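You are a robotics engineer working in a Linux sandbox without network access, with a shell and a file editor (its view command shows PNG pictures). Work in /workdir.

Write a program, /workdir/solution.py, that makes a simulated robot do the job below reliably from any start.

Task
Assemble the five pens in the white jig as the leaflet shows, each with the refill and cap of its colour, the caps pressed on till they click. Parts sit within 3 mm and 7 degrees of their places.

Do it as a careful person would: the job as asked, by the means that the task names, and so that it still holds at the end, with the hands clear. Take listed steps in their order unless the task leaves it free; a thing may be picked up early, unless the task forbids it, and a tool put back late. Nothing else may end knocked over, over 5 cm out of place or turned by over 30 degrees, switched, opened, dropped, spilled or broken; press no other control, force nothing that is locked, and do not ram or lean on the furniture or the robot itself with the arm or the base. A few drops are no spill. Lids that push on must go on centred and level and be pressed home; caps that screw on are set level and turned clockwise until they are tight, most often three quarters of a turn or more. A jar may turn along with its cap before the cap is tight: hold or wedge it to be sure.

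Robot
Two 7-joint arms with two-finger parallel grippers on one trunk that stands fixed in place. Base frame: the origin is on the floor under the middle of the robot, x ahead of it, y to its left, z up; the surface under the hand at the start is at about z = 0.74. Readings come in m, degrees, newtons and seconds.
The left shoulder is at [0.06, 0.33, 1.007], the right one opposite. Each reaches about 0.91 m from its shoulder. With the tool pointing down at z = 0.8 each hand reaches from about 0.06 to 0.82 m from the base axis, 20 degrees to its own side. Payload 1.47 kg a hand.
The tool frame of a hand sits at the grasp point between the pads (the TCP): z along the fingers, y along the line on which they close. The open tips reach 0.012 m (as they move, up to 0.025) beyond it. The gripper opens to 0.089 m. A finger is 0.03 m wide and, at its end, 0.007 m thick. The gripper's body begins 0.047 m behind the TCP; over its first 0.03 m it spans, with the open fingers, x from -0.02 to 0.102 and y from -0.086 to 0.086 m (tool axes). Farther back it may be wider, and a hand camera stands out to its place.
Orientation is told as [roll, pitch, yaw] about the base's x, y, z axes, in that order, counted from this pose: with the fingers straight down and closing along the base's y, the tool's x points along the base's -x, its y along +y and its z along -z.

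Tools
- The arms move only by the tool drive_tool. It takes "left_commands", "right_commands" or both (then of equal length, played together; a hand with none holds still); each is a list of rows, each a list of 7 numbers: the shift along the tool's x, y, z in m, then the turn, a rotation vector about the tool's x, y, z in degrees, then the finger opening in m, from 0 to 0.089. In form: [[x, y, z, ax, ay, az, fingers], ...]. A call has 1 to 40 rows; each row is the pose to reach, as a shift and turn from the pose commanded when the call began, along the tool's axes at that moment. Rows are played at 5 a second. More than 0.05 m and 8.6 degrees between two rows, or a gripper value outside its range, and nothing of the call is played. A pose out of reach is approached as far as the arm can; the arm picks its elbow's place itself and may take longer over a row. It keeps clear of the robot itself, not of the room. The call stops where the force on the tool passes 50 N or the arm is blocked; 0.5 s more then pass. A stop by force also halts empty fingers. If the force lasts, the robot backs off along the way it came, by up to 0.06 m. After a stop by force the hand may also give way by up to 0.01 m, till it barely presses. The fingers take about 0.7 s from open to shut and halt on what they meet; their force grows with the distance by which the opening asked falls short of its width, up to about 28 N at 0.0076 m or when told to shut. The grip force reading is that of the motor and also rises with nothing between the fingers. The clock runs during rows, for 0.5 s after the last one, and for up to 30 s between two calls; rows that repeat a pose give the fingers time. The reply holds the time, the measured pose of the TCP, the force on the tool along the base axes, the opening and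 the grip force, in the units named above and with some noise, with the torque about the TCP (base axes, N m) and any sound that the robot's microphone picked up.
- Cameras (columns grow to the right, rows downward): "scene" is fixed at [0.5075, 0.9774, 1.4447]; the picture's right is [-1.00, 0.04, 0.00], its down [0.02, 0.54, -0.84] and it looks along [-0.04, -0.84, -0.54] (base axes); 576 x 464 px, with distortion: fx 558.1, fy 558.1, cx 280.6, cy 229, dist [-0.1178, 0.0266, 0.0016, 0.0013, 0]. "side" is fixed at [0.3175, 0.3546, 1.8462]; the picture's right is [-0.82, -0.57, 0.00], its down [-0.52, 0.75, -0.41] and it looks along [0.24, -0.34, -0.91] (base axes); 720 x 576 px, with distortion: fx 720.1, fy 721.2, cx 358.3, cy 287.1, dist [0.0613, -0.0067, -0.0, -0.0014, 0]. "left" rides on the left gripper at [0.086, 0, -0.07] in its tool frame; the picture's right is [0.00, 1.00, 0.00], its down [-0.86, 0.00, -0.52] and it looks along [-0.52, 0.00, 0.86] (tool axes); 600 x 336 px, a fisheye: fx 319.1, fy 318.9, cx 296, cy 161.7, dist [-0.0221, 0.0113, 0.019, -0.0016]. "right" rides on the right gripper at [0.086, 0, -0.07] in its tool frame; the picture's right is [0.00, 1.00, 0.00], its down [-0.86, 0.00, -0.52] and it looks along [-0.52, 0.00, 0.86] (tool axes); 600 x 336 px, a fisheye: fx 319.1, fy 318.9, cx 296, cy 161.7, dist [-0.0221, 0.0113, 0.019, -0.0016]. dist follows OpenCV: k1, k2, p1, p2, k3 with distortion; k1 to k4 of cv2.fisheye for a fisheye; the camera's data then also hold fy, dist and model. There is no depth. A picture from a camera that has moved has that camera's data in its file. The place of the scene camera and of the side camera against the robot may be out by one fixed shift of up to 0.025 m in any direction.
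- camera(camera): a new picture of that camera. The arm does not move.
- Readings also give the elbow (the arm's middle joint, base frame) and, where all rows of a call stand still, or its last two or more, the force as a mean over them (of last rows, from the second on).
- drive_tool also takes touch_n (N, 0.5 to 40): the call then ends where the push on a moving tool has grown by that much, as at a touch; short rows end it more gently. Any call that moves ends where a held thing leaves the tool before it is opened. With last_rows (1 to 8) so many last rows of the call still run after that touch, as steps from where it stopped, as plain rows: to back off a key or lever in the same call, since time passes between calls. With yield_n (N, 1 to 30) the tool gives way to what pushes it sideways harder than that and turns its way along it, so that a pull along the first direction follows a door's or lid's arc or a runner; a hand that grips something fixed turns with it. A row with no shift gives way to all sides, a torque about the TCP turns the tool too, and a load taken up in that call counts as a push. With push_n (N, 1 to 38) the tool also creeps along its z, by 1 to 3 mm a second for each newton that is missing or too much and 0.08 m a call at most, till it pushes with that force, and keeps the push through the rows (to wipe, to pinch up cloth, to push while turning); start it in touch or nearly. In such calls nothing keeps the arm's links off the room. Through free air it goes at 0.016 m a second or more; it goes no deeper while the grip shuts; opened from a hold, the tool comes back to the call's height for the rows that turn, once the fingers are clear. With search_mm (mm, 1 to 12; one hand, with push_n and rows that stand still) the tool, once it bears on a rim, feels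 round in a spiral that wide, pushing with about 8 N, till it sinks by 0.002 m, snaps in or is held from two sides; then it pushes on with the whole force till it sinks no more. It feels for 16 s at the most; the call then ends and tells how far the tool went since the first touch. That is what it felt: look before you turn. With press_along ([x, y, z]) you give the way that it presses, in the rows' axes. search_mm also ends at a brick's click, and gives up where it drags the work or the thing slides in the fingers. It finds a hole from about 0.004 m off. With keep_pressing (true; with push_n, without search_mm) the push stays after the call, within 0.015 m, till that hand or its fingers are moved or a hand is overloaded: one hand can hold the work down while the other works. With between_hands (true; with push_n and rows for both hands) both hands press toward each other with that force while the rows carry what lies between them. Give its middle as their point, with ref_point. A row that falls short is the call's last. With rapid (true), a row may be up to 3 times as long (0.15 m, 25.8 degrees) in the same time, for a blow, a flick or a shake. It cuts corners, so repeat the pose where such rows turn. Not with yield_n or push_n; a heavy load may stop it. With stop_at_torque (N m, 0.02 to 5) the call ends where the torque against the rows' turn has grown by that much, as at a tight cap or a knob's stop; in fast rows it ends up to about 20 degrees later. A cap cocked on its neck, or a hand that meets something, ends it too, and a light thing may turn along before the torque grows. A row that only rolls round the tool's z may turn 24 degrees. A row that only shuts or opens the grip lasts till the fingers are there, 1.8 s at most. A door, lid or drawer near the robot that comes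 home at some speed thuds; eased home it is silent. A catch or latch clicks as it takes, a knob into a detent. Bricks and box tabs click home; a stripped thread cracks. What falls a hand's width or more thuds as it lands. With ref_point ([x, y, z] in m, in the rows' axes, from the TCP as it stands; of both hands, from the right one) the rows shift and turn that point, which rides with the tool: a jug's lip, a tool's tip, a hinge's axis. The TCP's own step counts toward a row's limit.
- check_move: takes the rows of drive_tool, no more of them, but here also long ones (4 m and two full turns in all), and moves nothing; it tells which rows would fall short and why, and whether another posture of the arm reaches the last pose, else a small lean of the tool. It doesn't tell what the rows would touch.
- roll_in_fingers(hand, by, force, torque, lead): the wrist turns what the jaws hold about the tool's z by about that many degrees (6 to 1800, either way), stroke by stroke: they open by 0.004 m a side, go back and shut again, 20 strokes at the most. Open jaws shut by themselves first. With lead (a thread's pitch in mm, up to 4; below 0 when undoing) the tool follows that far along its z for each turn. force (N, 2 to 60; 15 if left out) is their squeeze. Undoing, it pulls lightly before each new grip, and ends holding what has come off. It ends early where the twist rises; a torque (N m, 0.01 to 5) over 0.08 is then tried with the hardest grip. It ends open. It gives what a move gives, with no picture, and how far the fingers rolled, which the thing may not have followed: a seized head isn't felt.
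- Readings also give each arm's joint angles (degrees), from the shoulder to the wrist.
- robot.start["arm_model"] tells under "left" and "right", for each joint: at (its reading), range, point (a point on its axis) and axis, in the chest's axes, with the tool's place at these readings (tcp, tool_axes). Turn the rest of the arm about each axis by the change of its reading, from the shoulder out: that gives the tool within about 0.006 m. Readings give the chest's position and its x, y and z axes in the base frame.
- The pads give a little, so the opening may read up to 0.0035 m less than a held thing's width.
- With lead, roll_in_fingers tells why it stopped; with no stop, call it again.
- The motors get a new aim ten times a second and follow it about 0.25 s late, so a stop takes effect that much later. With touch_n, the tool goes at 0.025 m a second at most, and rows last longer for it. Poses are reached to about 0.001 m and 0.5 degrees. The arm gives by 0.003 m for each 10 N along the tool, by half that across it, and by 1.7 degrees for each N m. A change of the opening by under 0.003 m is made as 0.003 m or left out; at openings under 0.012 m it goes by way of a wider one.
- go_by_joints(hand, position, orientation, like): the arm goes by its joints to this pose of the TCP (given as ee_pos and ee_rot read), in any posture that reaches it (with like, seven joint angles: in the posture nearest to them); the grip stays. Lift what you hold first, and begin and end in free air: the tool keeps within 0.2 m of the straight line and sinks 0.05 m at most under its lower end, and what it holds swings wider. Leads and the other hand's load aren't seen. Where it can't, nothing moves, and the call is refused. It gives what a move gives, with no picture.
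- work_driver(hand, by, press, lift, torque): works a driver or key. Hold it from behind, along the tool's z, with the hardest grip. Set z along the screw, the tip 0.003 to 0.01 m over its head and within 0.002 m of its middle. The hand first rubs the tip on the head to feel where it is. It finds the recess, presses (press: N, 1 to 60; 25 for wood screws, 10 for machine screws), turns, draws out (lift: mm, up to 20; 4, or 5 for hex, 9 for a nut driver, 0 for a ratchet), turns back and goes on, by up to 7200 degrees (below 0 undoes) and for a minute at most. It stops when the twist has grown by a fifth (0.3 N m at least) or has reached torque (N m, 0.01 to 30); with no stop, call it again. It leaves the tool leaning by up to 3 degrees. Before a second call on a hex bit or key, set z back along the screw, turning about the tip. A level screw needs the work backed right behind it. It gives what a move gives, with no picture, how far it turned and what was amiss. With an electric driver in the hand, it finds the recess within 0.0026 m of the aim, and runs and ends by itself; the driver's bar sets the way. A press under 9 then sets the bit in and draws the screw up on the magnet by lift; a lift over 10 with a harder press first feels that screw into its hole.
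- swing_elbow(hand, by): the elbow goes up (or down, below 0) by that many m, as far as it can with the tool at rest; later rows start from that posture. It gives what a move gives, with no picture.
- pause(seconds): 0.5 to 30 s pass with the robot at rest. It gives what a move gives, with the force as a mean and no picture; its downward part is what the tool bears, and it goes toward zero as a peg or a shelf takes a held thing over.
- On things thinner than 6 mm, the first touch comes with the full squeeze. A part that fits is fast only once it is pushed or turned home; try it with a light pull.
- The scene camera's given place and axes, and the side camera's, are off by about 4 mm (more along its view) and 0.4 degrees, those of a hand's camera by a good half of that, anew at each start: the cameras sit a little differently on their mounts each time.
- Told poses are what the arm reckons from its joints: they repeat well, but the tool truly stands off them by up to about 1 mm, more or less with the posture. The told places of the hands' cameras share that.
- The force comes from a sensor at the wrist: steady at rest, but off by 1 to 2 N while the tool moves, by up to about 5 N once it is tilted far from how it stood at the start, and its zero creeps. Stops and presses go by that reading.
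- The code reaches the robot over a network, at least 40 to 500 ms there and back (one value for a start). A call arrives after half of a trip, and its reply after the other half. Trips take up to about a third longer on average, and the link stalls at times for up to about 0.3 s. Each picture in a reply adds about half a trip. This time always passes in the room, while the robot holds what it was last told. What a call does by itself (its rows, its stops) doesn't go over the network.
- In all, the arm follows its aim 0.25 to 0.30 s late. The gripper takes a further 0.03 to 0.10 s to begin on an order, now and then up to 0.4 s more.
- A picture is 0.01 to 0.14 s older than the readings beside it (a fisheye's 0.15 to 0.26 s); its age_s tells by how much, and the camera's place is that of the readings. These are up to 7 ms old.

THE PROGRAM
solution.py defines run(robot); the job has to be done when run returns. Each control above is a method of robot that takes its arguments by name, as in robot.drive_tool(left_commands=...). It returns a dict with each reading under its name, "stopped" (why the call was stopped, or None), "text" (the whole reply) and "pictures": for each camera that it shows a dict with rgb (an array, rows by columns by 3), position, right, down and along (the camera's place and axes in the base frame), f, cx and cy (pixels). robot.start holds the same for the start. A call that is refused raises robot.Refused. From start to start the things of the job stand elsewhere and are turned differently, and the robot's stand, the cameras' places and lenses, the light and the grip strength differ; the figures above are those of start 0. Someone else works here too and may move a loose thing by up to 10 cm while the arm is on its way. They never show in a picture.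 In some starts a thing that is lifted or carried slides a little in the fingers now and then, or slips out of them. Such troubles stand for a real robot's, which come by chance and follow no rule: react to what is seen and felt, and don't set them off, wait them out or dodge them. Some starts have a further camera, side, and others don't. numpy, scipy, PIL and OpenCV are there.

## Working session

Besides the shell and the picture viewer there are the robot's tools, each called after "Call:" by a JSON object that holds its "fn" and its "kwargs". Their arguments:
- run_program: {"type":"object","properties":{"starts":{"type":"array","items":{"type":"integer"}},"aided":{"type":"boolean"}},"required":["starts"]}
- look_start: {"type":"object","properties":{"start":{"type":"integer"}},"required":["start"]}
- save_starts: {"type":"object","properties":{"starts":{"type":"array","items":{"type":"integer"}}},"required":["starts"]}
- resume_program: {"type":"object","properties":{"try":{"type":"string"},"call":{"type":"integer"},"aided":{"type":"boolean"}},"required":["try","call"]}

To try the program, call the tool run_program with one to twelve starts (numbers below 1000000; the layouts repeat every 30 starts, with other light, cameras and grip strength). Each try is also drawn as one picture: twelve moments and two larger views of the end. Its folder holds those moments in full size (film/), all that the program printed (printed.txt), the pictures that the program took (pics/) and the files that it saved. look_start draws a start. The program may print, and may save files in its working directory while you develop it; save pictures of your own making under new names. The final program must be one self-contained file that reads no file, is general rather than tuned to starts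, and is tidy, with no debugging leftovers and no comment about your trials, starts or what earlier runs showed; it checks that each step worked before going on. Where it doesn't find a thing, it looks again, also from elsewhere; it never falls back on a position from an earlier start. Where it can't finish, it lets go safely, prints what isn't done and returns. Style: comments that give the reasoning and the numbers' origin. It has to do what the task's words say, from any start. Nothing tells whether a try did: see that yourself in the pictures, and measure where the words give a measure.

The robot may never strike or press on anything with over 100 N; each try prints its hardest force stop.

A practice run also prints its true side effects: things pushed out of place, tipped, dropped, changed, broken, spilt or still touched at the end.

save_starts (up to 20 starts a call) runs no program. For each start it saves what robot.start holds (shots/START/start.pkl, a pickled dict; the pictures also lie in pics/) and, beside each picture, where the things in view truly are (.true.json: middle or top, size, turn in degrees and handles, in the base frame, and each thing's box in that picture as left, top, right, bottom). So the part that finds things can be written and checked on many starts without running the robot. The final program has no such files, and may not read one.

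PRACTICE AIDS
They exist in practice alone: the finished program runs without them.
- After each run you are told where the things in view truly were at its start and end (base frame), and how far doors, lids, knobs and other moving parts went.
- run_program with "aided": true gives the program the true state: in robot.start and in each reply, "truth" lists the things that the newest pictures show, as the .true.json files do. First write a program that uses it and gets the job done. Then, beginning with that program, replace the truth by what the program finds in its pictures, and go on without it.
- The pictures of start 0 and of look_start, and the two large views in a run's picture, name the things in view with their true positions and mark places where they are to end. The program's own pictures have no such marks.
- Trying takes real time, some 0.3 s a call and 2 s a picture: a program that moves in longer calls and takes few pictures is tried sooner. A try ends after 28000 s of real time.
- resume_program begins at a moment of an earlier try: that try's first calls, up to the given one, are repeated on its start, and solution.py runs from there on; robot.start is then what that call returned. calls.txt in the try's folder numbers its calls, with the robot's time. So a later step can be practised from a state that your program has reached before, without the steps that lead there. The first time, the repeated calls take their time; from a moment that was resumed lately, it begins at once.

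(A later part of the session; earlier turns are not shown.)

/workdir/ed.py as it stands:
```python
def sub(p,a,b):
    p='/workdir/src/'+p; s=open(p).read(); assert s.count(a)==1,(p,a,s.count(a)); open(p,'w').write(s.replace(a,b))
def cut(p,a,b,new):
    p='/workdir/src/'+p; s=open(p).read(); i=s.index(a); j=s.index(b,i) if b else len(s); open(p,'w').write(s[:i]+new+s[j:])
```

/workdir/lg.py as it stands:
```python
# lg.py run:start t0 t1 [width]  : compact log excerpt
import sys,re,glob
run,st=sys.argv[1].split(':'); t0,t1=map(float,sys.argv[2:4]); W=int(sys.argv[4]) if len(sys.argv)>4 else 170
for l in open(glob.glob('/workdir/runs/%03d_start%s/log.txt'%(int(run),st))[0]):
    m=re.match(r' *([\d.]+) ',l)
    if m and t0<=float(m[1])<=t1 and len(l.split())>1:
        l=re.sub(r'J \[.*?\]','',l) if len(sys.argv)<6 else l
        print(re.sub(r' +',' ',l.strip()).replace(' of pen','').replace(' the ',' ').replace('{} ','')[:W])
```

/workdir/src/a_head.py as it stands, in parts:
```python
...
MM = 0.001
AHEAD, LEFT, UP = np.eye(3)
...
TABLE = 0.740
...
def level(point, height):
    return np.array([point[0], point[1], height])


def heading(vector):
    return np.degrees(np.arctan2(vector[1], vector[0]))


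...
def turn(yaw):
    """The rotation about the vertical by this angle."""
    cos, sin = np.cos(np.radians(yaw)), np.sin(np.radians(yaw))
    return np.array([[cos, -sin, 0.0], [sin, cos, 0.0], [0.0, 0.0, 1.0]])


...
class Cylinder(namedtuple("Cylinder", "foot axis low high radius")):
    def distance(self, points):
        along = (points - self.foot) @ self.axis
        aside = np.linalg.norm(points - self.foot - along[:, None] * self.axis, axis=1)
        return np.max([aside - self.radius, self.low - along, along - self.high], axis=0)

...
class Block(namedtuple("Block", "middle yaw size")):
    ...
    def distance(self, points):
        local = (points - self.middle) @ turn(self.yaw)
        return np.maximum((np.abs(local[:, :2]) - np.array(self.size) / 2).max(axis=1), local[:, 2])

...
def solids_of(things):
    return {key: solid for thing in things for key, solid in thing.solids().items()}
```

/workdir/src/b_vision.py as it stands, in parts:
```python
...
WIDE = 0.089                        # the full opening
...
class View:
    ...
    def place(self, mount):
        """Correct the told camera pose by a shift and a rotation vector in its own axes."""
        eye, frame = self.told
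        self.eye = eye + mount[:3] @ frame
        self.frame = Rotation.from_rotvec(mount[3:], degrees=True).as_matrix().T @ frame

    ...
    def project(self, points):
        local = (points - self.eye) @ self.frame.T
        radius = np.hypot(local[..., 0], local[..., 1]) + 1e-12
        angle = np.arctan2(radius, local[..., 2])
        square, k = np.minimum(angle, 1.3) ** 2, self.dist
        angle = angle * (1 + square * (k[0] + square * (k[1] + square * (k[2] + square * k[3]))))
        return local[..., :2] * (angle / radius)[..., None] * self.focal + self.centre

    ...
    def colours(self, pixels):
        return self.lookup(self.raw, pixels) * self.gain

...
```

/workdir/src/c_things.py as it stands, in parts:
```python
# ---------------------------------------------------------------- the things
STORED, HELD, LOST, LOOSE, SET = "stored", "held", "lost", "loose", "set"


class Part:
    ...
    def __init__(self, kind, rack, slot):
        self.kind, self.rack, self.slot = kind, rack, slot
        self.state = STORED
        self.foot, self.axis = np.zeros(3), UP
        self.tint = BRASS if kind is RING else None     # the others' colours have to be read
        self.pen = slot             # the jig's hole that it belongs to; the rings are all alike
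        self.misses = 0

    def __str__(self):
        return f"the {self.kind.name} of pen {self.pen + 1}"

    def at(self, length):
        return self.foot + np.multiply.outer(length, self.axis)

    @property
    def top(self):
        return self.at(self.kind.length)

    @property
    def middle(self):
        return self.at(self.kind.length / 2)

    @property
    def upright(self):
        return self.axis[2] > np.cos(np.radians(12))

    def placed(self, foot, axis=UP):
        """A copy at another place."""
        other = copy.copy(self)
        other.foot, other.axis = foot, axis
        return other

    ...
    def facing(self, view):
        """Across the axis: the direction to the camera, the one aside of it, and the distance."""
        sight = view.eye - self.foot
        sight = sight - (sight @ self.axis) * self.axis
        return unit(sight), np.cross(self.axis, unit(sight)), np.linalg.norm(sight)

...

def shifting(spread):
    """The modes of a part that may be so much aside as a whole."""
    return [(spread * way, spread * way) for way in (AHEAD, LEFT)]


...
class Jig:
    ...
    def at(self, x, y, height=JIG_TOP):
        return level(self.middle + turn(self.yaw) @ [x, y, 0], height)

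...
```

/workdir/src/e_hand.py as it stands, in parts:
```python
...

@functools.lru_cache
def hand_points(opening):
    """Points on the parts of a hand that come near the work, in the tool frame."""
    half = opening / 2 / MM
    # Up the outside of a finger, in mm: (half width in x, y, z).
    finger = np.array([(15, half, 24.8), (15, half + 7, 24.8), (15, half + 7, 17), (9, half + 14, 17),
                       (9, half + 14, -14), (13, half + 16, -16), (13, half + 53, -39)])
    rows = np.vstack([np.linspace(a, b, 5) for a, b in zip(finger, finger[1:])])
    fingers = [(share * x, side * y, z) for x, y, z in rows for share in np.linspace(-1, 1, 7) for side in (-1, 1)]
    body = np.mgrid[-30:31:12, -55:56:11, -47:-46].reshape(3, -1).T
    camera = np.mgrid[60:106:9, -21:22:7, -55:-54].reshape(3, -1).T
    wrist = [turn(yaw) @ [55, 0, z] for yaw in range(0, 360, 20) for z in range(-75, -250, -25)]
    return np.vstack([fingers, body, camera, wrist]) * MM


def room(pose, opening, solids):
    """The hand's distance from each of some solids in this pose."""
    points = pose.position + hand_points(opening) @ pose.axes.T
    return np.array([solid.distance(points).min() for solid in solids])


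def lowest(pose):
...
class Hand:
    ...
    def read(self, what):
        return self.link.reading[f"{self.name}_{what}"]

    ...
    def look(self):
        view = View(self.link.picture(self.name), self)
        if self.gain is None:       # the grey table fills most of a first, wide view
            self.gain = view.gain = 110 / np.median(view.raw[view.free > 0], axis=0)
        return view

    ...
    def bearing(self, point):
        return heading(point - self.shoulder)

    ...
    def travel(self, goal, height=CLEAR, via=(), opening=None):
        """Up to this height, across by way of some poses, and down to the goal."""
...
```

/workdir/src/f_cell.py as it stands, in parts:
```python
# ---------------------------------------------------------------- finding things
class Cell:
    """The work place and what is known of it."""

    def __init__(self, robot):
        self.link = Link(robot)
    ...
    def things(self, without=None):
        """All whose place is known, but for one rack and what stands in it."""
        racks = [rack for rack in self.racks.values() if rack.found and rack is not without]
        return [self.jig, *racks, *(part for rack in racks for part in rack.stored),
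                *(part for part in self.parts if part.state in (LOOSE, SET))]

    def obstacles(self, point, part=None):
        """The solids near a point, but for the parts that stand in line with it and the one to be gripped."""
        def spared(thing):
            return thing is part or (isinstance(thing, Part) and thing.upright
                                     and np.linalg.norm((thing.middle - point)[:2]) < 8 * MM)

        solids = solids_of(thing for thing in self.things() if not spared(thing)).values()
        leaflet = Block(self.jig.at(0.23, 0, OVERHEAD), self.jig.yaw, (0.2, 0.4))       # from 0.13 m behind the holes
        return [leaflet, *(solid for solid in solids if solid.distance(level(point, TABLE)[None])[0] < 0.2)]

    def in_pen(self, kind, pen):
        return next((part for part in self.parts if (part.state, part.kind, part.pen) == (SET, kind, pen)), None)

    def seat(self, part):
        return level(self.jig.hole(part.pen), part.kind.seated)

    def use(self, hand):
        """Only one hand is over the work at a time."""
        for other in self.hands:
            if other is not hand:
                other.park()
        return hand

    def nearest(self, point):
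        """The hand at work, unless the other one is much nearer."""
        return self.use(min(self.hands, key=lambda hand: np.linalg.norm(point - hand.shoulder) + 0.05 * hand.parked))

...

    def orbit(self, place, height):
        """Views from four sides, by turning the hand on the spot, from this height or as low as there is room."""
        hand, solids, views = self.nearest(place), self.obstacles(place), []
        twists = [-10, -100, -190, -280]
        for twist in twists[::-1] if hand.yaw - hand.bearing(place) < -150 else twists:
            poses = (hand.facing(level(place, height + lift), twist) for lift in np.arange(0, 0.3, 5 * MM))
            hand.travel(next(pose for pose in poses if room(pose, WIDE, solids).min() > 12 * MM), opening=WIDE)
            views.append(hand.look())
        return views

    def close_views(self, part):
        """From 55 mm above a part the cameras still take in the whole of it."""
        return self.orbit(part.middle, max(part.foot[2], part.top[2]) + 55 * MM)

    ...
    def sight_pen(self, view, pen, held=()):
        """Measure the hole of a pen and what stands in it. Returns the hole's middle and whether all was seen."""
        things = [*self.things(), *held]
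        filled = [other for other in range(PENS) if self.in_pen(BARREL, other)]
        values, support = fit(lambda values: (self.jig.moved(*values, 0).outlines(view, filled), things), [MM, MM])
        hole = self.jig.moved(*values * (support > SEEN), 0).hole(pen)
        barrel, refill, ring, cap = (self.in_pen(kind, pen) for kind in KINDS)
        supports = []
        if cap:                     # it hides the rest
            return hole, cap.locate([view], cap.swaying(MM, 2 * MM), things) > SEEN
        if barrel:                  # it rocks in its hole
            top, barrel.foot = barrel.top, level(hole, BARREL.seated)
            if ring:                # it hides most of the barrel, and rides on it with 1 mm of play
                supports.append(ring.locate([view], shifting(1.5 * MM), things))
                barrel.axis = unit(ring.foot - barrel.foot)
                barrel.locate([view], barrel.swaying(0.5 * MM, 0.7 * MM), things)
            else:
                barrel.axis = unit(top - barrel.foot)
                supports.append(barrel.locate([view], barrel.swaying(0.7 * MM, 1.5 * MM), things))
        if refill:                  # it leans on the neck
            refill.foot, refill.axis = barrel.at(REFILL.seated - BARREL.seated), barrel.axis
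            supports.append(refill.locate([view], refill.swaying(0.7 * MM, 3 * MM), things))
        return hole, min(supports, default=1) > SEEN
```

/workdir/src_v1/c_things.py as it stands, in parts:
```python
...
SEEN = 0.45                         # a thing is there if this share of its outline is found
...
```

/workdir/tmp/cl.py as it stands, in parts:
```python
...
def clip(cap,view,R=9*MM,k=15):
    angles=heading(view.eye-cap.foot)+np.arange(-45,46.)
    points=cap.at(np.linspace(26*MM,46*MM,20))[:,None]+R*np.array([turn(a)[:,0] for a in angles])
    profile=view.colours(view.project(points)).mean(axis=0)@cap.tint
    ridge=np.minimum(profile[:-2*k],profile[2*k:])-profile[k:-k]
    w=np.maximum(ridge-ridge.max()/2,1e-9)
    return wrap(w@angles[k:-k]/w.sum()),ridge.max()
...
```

View /workdir/tmp/a.png

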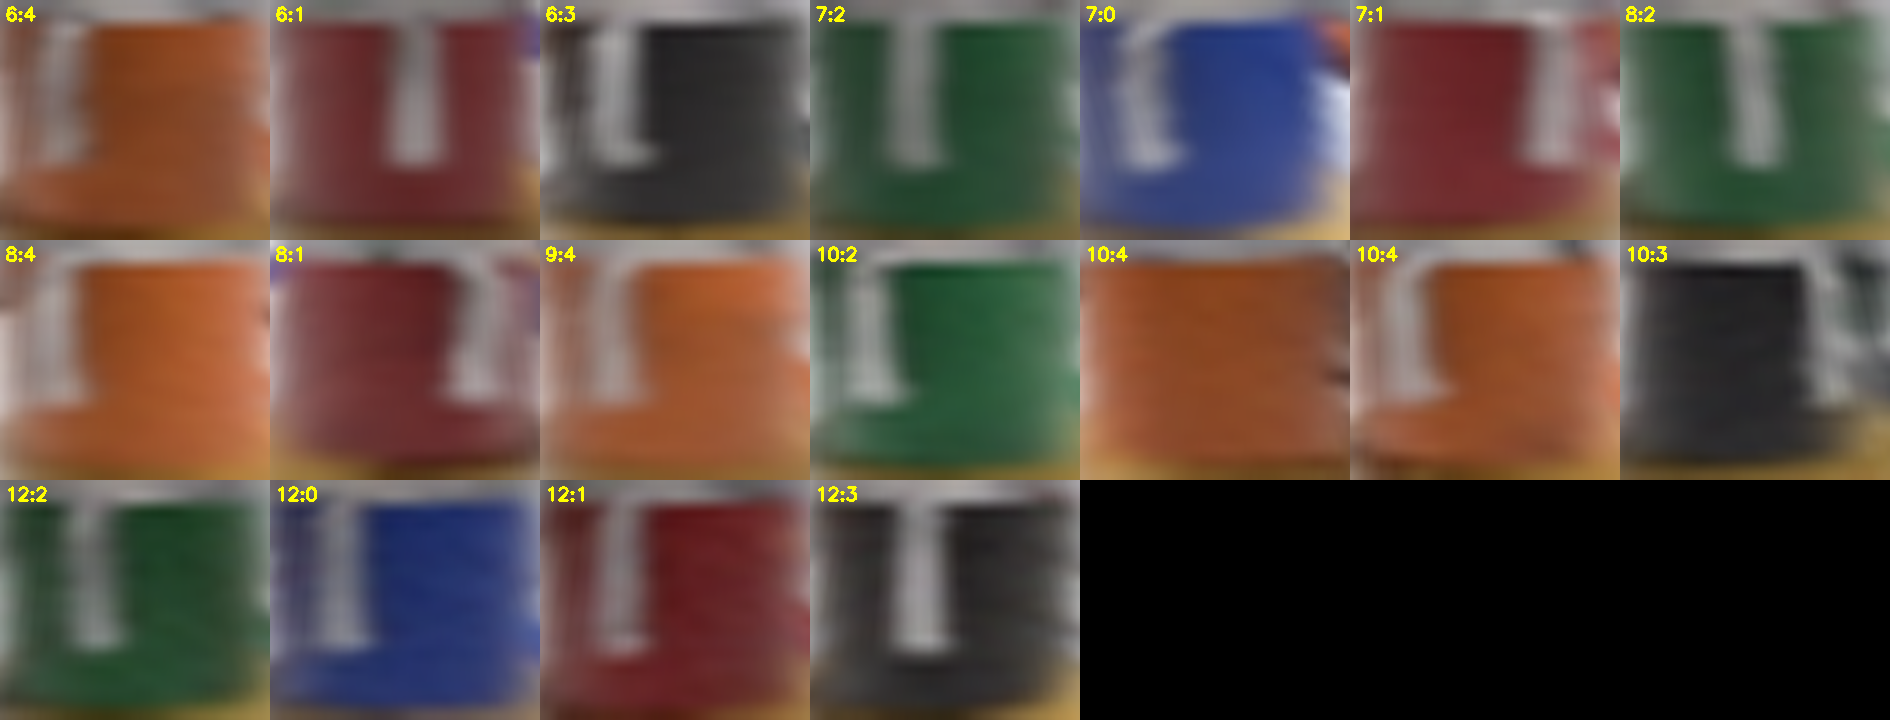

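```bash
cd /workdir && python3 lg.py 20:8 1105 1200 200 | grep -vE "locate|look|follow" | cut -c1-150; grep -E "plan the cap|FORCED" runs/020_start8/log.txt | cut -c1-150
```

```text
1108.6 . dr 15 [0.5371, -0.1504, 0.9042] [-0.4, 0.1, 5.4] F [-0.3, 1.3, -0.3] op 0.0164
1108.6 sight_held -> None Hold(foot [-0.8 -0. 18.3] lean 0.0 side -0.0 st 4) (0.0s)
1110.7 . dr 3 [0.5361, -0.1485, 0.8899] [0.2, 0.1, 4.9] F [-0.3, 1.3, 0.2] op 0.0164
1116.0 drive dr 23 {'touch_n': 4} [0.5375, -0.1498, 0.8338] [-0.3, -0.2, 4.9] F [0.1, 1.5, 2.7] op 0.0164
1117.5 drive dr 3 [0.5383, -0.1499, 0.8338] [0.1, -0.1, 4.9] F [-0.3, 1.2, 4.0] op 0.0164
1119.1 . dr 1 [0.5381, -0.1501, 0.8337] [0.2, 0.0, 4.9] F [-0.3, 1.4, 0.0] op 0.0265
1121.3 . dr 7 [0.5374, -0.15, 0.9004] [0.2, 0.0, 4.9] F [-0.1, 1.2, -0.1] op 0.0265
1121.3 set_held -> None (0.7s)
1121.3 install ring 5 -> True (1.9s)
1121.3 plan cap 3 -> (0.827, right, Hold(foot [ 0. 0. 46.8] lean -0.0 side 0.0 st 37), 0.01, -30.82, 0.3692) (0.0s)
1123.7 . dr 5 [0.537, -0.1497, 0.935] [0.2, 0.0, 4.9] F [-0.1, 1.4, -0.5] op 0.0265
1126.5 . dr 10 [0.4481, -0.2907, 0.8558] [-0.2, -0.1, -30.6] F [0.0, 1.5, 0.2] op 0.0238
1128.6 . dr 3 [0.4481, -0.2907, 0.8548] [-0.2, -0.2, -30.6] F [-0.4, 0.9, 0.1] op 0.0238
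1132.0 drive dr 13 {'touch_n': 4} [0.4485, -0.2889, 0.8002] [0.0, 0.3, -31.1] F [-0.1, 1.3, -0.1] op 0.0238
1133.6 . dr 1 [0.4485, -0.2889, 0.8004] [0.0, 0.2, -31.1] F [-0.3, 1.5, -0.1] op 0.0144
1133.6 pick cap 3 -> None Hold(foot [-0.3 -0. 46.4] lean -0.3 side 0.0 st 37) (0.5s)
1136.4 . dr 10 [0.448, -0.2885, 0.934] [0.0, 0.2, -31.1] F [-0.3, 1.7, -0.4] op 0.0144
1140.5 . dr 16 [0.5379, -0.0703, 0.9334] [0.1, 0.1, 0.4] F [-0.1, 1.3, -0.2] op 0.0144
1140.5 sight_held -> None Hold(foot [-0.2 -0.1 46.6] lean -0.2 side 0.1 st 37) (0.0s)
1142.6 . dr 3 [0.5383, -0.0695, 0.9188] [0.0, 0.3, 0.3] F [0.1, 1.4, -0.5] op 0.0144
1147.2 drive dr 20 {'touch_n': 4} [0.5399, -0.0703, 0.8718] [0.0, 0.3, 0.3] F [-0.3, 1.2, 1.2] op 0.014 stopped in row 19 (right hand): force on tool 
1148.4 drive dr 2 [0.5385, -0.07, 0.8716] [0.1, 0.1, 0.3] F [0.2, 1.4, 3.2] op 0.014
1149.6 drive dr 2 [0.5386, -0.0695, 0.8716] [0.1, -0.1, 0.3] F [-0.3, 1.1, 5.8] op 0.014
1150.8 drive dr 2 [0.5388, -0.0694, 0.8715] [0.0, -0.1, 0.3] F [0.1, 1.2, 8.4] op 0.014
1151.9 drive dr 2 [0.5388, -0.0694, 0.8714] [0.1, 0.4, 0.9] F [0.1, 1.0, 11.4] op 0.014
1153.1 drive dr 2 [0.5393, -0.0699, 0.8711] [0.2, 0.0, 0.2] F [-0.1, 1.2, 14.2] op 0.014
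1154.2 drive dr 2 [0.5379, -0.0697, 0.8703] [-0.1, 0.0, 0.2] F [0.4, 1.2, 14.4] op 0.014 snap
1155.5 drive dr 2 [0.5378, -0.0707, 0.8704] [0.1, 0.2, 0.2] F [2.4, 2.9, 6.3] op 0.014
1156.7 . dr 2 [0.537, -0.0705, 0.8703] [-0.1, 0.6, 0.8] F [1.8, 2.4, 2.6] op 0.014
1156.7 press -> None (0.0s)
1158.1 . dr 3 [0.5372, -0.0704, 0.8703] [-0.2, 0.7, 0.3] F [1.5, 2.2, 2.9] op 0.014
1159.2 . dr 1 [0.5368, -0.0719, 0.8682] [-0.2, 0.7, 0.3] F [0.0, 1.3, 0.0] op 0.0242
1161.2 . dr 6 [0.5369, -0.0713, 0.9255] [-0.2, 0.7, 0.3] F [0.3, 1.1, -0.1] op 0.0242
1161.2 set_held -> None (0.7s)
1161.2 install cap 3 -> True (1.2s)
1161.2 plan cap 5 -> (0.6038, right, Hold(foot [ 0. 0. 46.8] lean -0.0 side 0.0 st 37), 0.01, -30.77, 0.3692) (0.0s)
1163.1 . dr 3 [0.5363, -0.0708, 0.9351] [-0.2, 0.7, 0.3] F [0.0, 1.2, -0.3] op 0.0242
1166.4 . dr 12 [0.4825, -0.31, 0.8536] [0.0, 0.3, -30.7] F [0.1, 1.0, -0.3] op 0.0242
1168.5 . dr 3 [0.4824, -0.31, 0.8548] [0.2, -0.4, -30.7] F [0.5, 1.2, -0.3] op 0.0242
1171.9 drive dr 13 {'touch_n': 4} [0.4827, -0.3101, 0.8006] [0.3, 0.2, -31.0] F [0.0, 1.4, 0.0] op 0.0242
1173.5 . dr 1 [0.483, -0.3099, 0.8005] [0.1, 0.3, -31.0] F [0.2, 1.3, 0.2] op 0.0144
1173.5 pick cap 5 -> None Hold(foot [ 0.2 -0. 46.5] lean -0.6 side 0.0 st 37) (0.5s)
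1176.7 . dr 12 [0.4833, -0.3097, 0.9572] [0.1, 0.3, -31.0] F [-0.1, 1.2, -0.6] op 0.0144
1180.1 . dr 13 [0.5398, -0.1498, 0.9325] [-0.2, 0.6, 0.1] F [-0.2, 1.2, -0.2] op 0.0144
1180.1 sight_held -> None Hold(foot [ 0.2 0.2 46. ] lean -0.5 side -0.0 st 37) (0.0s)
1182.2 . dr 3 [0.5388, -0.1521, 0.9176] [0.0, 0.4, 0.5] F [-0.2, 1.3, -0.1] op 0.0144
1186.7 drive dr 20 {'touch_n': 4} [0.5392, -0.1499, 0.8718] [0.0, 0.4, 0.5] F [0.3, 1.5, 0.9] op 0.0144 stopped in row 19 (right hand): force on tool 
1187.9 drive dr 2 [0.5389, -0.1502, 0.8717] [0.0, 0.3, 0.5] F [0.1, 1.8, 3.6] op 0.0144
1189.1 drive dr 2 [0.5397, -0.1502, 0.8716] [0.2, 0.6, 0.0] F [-0.1, 1.4, 5.7] op 0.0144
1190.3 drive dr 2 [0.5395, -0.1494, 0.8715] [-0.1, 0.4, 0.7] F [0.0, 1.3, 8.8] op 0.0144
1191.5 drive dr 2 [0.5396, -0.1497, 0.8714] [-0.2, 0.3, 0.3] F [-0.4, 1.6, 11.8] op 0.0144
1192.7 drive dr 2 [0.5388, -0.1499, 0.8703] [0.0, 0.3, 0.3] F [0.0, 1.2, 13.3] op 0.014 snap
1193.8 drive dr 2 [0.5376, -0.151, 0.8704] [0.3, 0.6, 0.3] F [1.9, 1.9, 3.8] op 0.014
1195.0 . dr 2 [0.5379, -0.1507, 0.8704] [0.1, 0.9, 0.3] F [0.5, 1.8, 2.2] op 0.014
1195.0 press -> None (0.0s)
1196.4 . dr 3 [0.5381, -0.1496, 0.8704] [-0.3, 0.9, 0.8] F [-0.8, 1.8, 3.0] op 0.014
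1197.6 . dr 1 [0.5383, -0.1496, 0.869] [-0.3, 0.9, 0.8] F [-0.1, 1.6, -0.1] op 0.0242
1199.6 . dr 6 [0.5385, -0.1498, 0.9252] [-0.3, 0.8, 0.8] F [-0.1, 1.5, -0.1] op 0.0242
1199.6 set_held -> None (0.6s)
1199.6 install cap 5 -> True (1.1s)
1199.6 plan cap 1 -> (0.8449, right, Hold(foot [ 0. 0. 46.8] lean -0.0 side 0.0 st 37), 0.01, -30.76, 0.3692) (0.0s)
 122.0 FORCED DROP the barrel of pen 4 11 18
 705.1 FORCED DROP the refill of pen 5 0 17
 930.4 FORCED DROP the ring of pen 3 8 22
1121.3 plan the cap of pen 3 -> (0.827, right, Hold(foot [ 0.   0.  46.8] lean -0.0 side 0.0 st 37), 0.01, -30.82, 0.3692)  (0.0s)
1161.2 plan the cap of pen 5 -> (0.6038, right, Hold(foot [ 0.   0.  46.8] lean -0.0 side 0.0 st 37), 0.01, -30.77, 0.3692)  (0.0s)
1199.6 plan the cap of pen 1 -> (0.8449, right, Hold(foot [ 0.   0.  46.8] lean -0.0 side 0.0 st 37), 0.01, -30.76, 0.3692)  (0.0s)
1767.7 plan the cap of pen 2 -> (2.857, right, Hold(foot [ 0.   0.  46.8] lean -0.0 side 0.0 st 37), 0.01, -30.76, 0.3692)  (0.1s)
1787.6 FORCED DROP the cap of pen 2 9 19
1935.0 plan the cap of pen 2 -> (16.39, right, Hold(foot [ 7.3  0.  36.5] lean 45.0 side 0.0 st 24), 0.01, -29.04, -5)  (0.0s)
```

```bash
cd /workdir && cp -r src src_v2a && cat > tmp/ed1.py <<'E'
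import sys; sys.path.insert(0,'/workdir')
from ed import *
# ---- hand model
cut('e_hand.py','@functools.lru_cache','def room(','''@functools.lru_cache
def hand_points(opening):
    """Points on the hull of a hand, in the tool frame. The space between the fingers counts as filled."""
    half = opening / 2 / MM
    # Each piece is a run of cross sections in mm: (least x, greatest x, half width in y, z).
    pads = (-15, 15, half + 7, 24.8), (-15, 15, half + 7, -15)
    fingers = (-9, 9, half + 14, 17), (-9, 9, half + 14, -14), (-13, 13, half + 53, -39)
    body = (-22, 22, 55, -47), (-55, 40, 50, -85), (-55, 45, 45, -220)
    camera = (70, 104, 18, -55), (35, 104, 18, -100)
    points = []
    for piece, step in ((pads, 5), (fingers, 6), (body, 10), (camera, 8)):
        def spaced(first, last):
            return np.linspace(first, last, int(np.abs(np.subtract(last, first)).max() / step) + 2)

        for low, high, side, z in np.vstack([spaced(*pair) for pair in zip(piece, piece[1:])]):
            points += [(x, y, z) for x in spaced(low, high) for y in spaced(-side, side)
                       if x in (low, high) or abs(y) == side or z == piece[0][3]]
    return np.array(points) * MM


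''')
# ---- obstacles
cut('f_cell.py','    def obstacles(','    def in_pen(','''    def obstacles(self, point, part=None):
        """The solids near a point, but for the part to be gripped and what stands in line with the point."""
        def counts(solid):
            if isinstance(solid, Cylinder) and solid.axis[2] > UPRIGHT:
                if np.linalg.norm((solid.foot + (solid.low + solid.high) / 2 * solid.axis - point)[:2]) < 8 * MM:
                    return False
            return solid.distance(level(point, TABLE)[None])[0] < 0.2

        # The leaflet leans back by 30 degrees. Its lower edge is taken to be as near as it can be.
        ahead = turn(self.jig.yaw)[:, 0]
        edge = self.jig.at(max(0.07, (point - self.jig.middle) @ ahead + 0.02), 0, TABLE)
        leaflet = Cylinder(edge, 0.5 * UP - 0.866 * ahead, -1, 0, 1)
        return [leaflet, *filter(counts, solids_of(thing for thing in self.things() if thing is not part).values())]

''')
sub('c_things.py','''STORED, HELD, LOST, LOOSE, SET = "stored", "held", "lost", "loose", "set"
''','''STORED, HELD, LOST, LOOSE, SET = "stored", "held", "lost", "loose", "set"
UPRIGHT = np.cos(np.radians(12))    # twice the most that a part can lean in a hole
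''')
sub('c_things.py','self.axis[2] > np.cos(np.radians(12))','self.axis[2] > UPRIGHT')
sub('c_things.py','''        self.misses = 0
''','''        self.clip = None            # the heading of a cap's clip, once it is on its pen
        self.misses = 0
''')
sub('c_things.py','''    def placed(self, foot, axis=UP):
        """A copy at another place."""
        other = copy.copy(self)
        other.foot''','''    @property
    def bulge(self):
        """How far the part reaches above and below its axis."""
        return self.kind.width / 2 * np.linalg.norm(self.axis[:2])

    def placed(self, foot, axis=UP):
        """A copy at another place."""
        other = copy.copy(self)
        other.foot''')
sub('c_things.py','''

def shifting(spread):''','''
    def find_clip(self, view):
        """The heading of a standing cap's clip if it faces the camera within 25 degrees, else None.

        It shows as a grey stripe, 17 degrees wide and 9 mm from the axis, on the cap's colour.
        """
        angles = heading(view.eye - self.foot) + np.arange(-45, 46)
        points = self.at(np.linspace(26, 46, 20) * MM)[:, None] + [9 * MM * turn(angle)[:, 0] for angle in angles]
        white = view.colours(view.project(points)).min(axis=2).mean(axis=0)
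        stripe = white[15:-15] - np.maximum(white[:-30], white[30:])
        # A bare cap is darkest in its middle, so any stripe well above the grain is the clip.
        if stripe.max() < 8:
            return None
        return np.average(angles[15:-15], weights=np.maximum(stripe - stripe.max() / 2, 0))


def shifting(spread):''')
sub('f_cell.py','''        """The hand at work, unless the other one is much nearer."""
        return self.use(min(self.hands, key=lambda hand: np.linalg.norm(point - hand.shoulder) + 0.05 * hand.parked))''',
'''        """The hand at work, unless the other one is clearly nearer."""
        return self.use(min(self.hands, key=lambda hand: np.linalg.norm(point - hand.shoulder) + 0.02 * hand.parked))''')
cut('f_cell.py','    def orbit(','    def close_views(','''    def look_down(self, hand, place, height, twist):
        """A view of a place, with the open hand over it at this height or as low as there is room."""
        solids = self.obstacles(place)
        poses = (hand.facing(level(place, height + lift), twist) for lift in np.arange(0, 0.3, 5 * MM))
        hand.travel(next(pose for pose in poses if room(pose, WIDE, solids).min() > 12 * MM), opening=WIDE)
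        return hand.look()

    def orbit(self, place, height):
        """Views from four sides, by turning the hand on the spot."""
        hand, twists = self.nearest(place), [-10, -100, -190, -280]
        return [self.look_down(hand, place, height, twist)
                for twist in (twists[::-1] if hand.yaw - hand.bearing(place) < -150 else twists)]

''')
sub('f_cell.py','''        """From 55 mm above a part the cameras still take in the whole of it."""
        return self.orbit(part.middle, max(part.foot[2], part.top[2]) + 55 * MM)''','''        return self.orbit(part.middle, max(part.foot[2], part.top[2]) + CLOSE)''')
sub('f_cell.py','''# ---------------------------------------------------------------- finding things
''','''# ---------------------------------------------------------------- finding things
CLOSE = 55 * MM                     # with the TCP this far above a part, the camera still takes in all of it


''')
open('/workdir/src/f_cell.py','a').write('''XX''')
sub('f_cell.py','''        return hole, min(supports, default=1) > SEEN


XX''' if open('/workdir/src/f_cell.py').read().endswith('\n\n\nXX') else 'XX','''XX''')
E
python3 tmp/ed1.py; tail -c 200 src/f_cell.py | cat -A | tail -5; head -c 100 src/g_plan.py | cat -A | head -3
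```

```text
on the neck$
            refill.foot, refill.axis = barrel.at(REFILL.seated - BARREL.seated), barrel.axis$
            supports.append(refill.locate([view], refill.swaying(0.7 * MM, 3 * MM), things))$
XX# ---------------------------------------------------------------- how to take hold$
GAP = 10 * MM   
```

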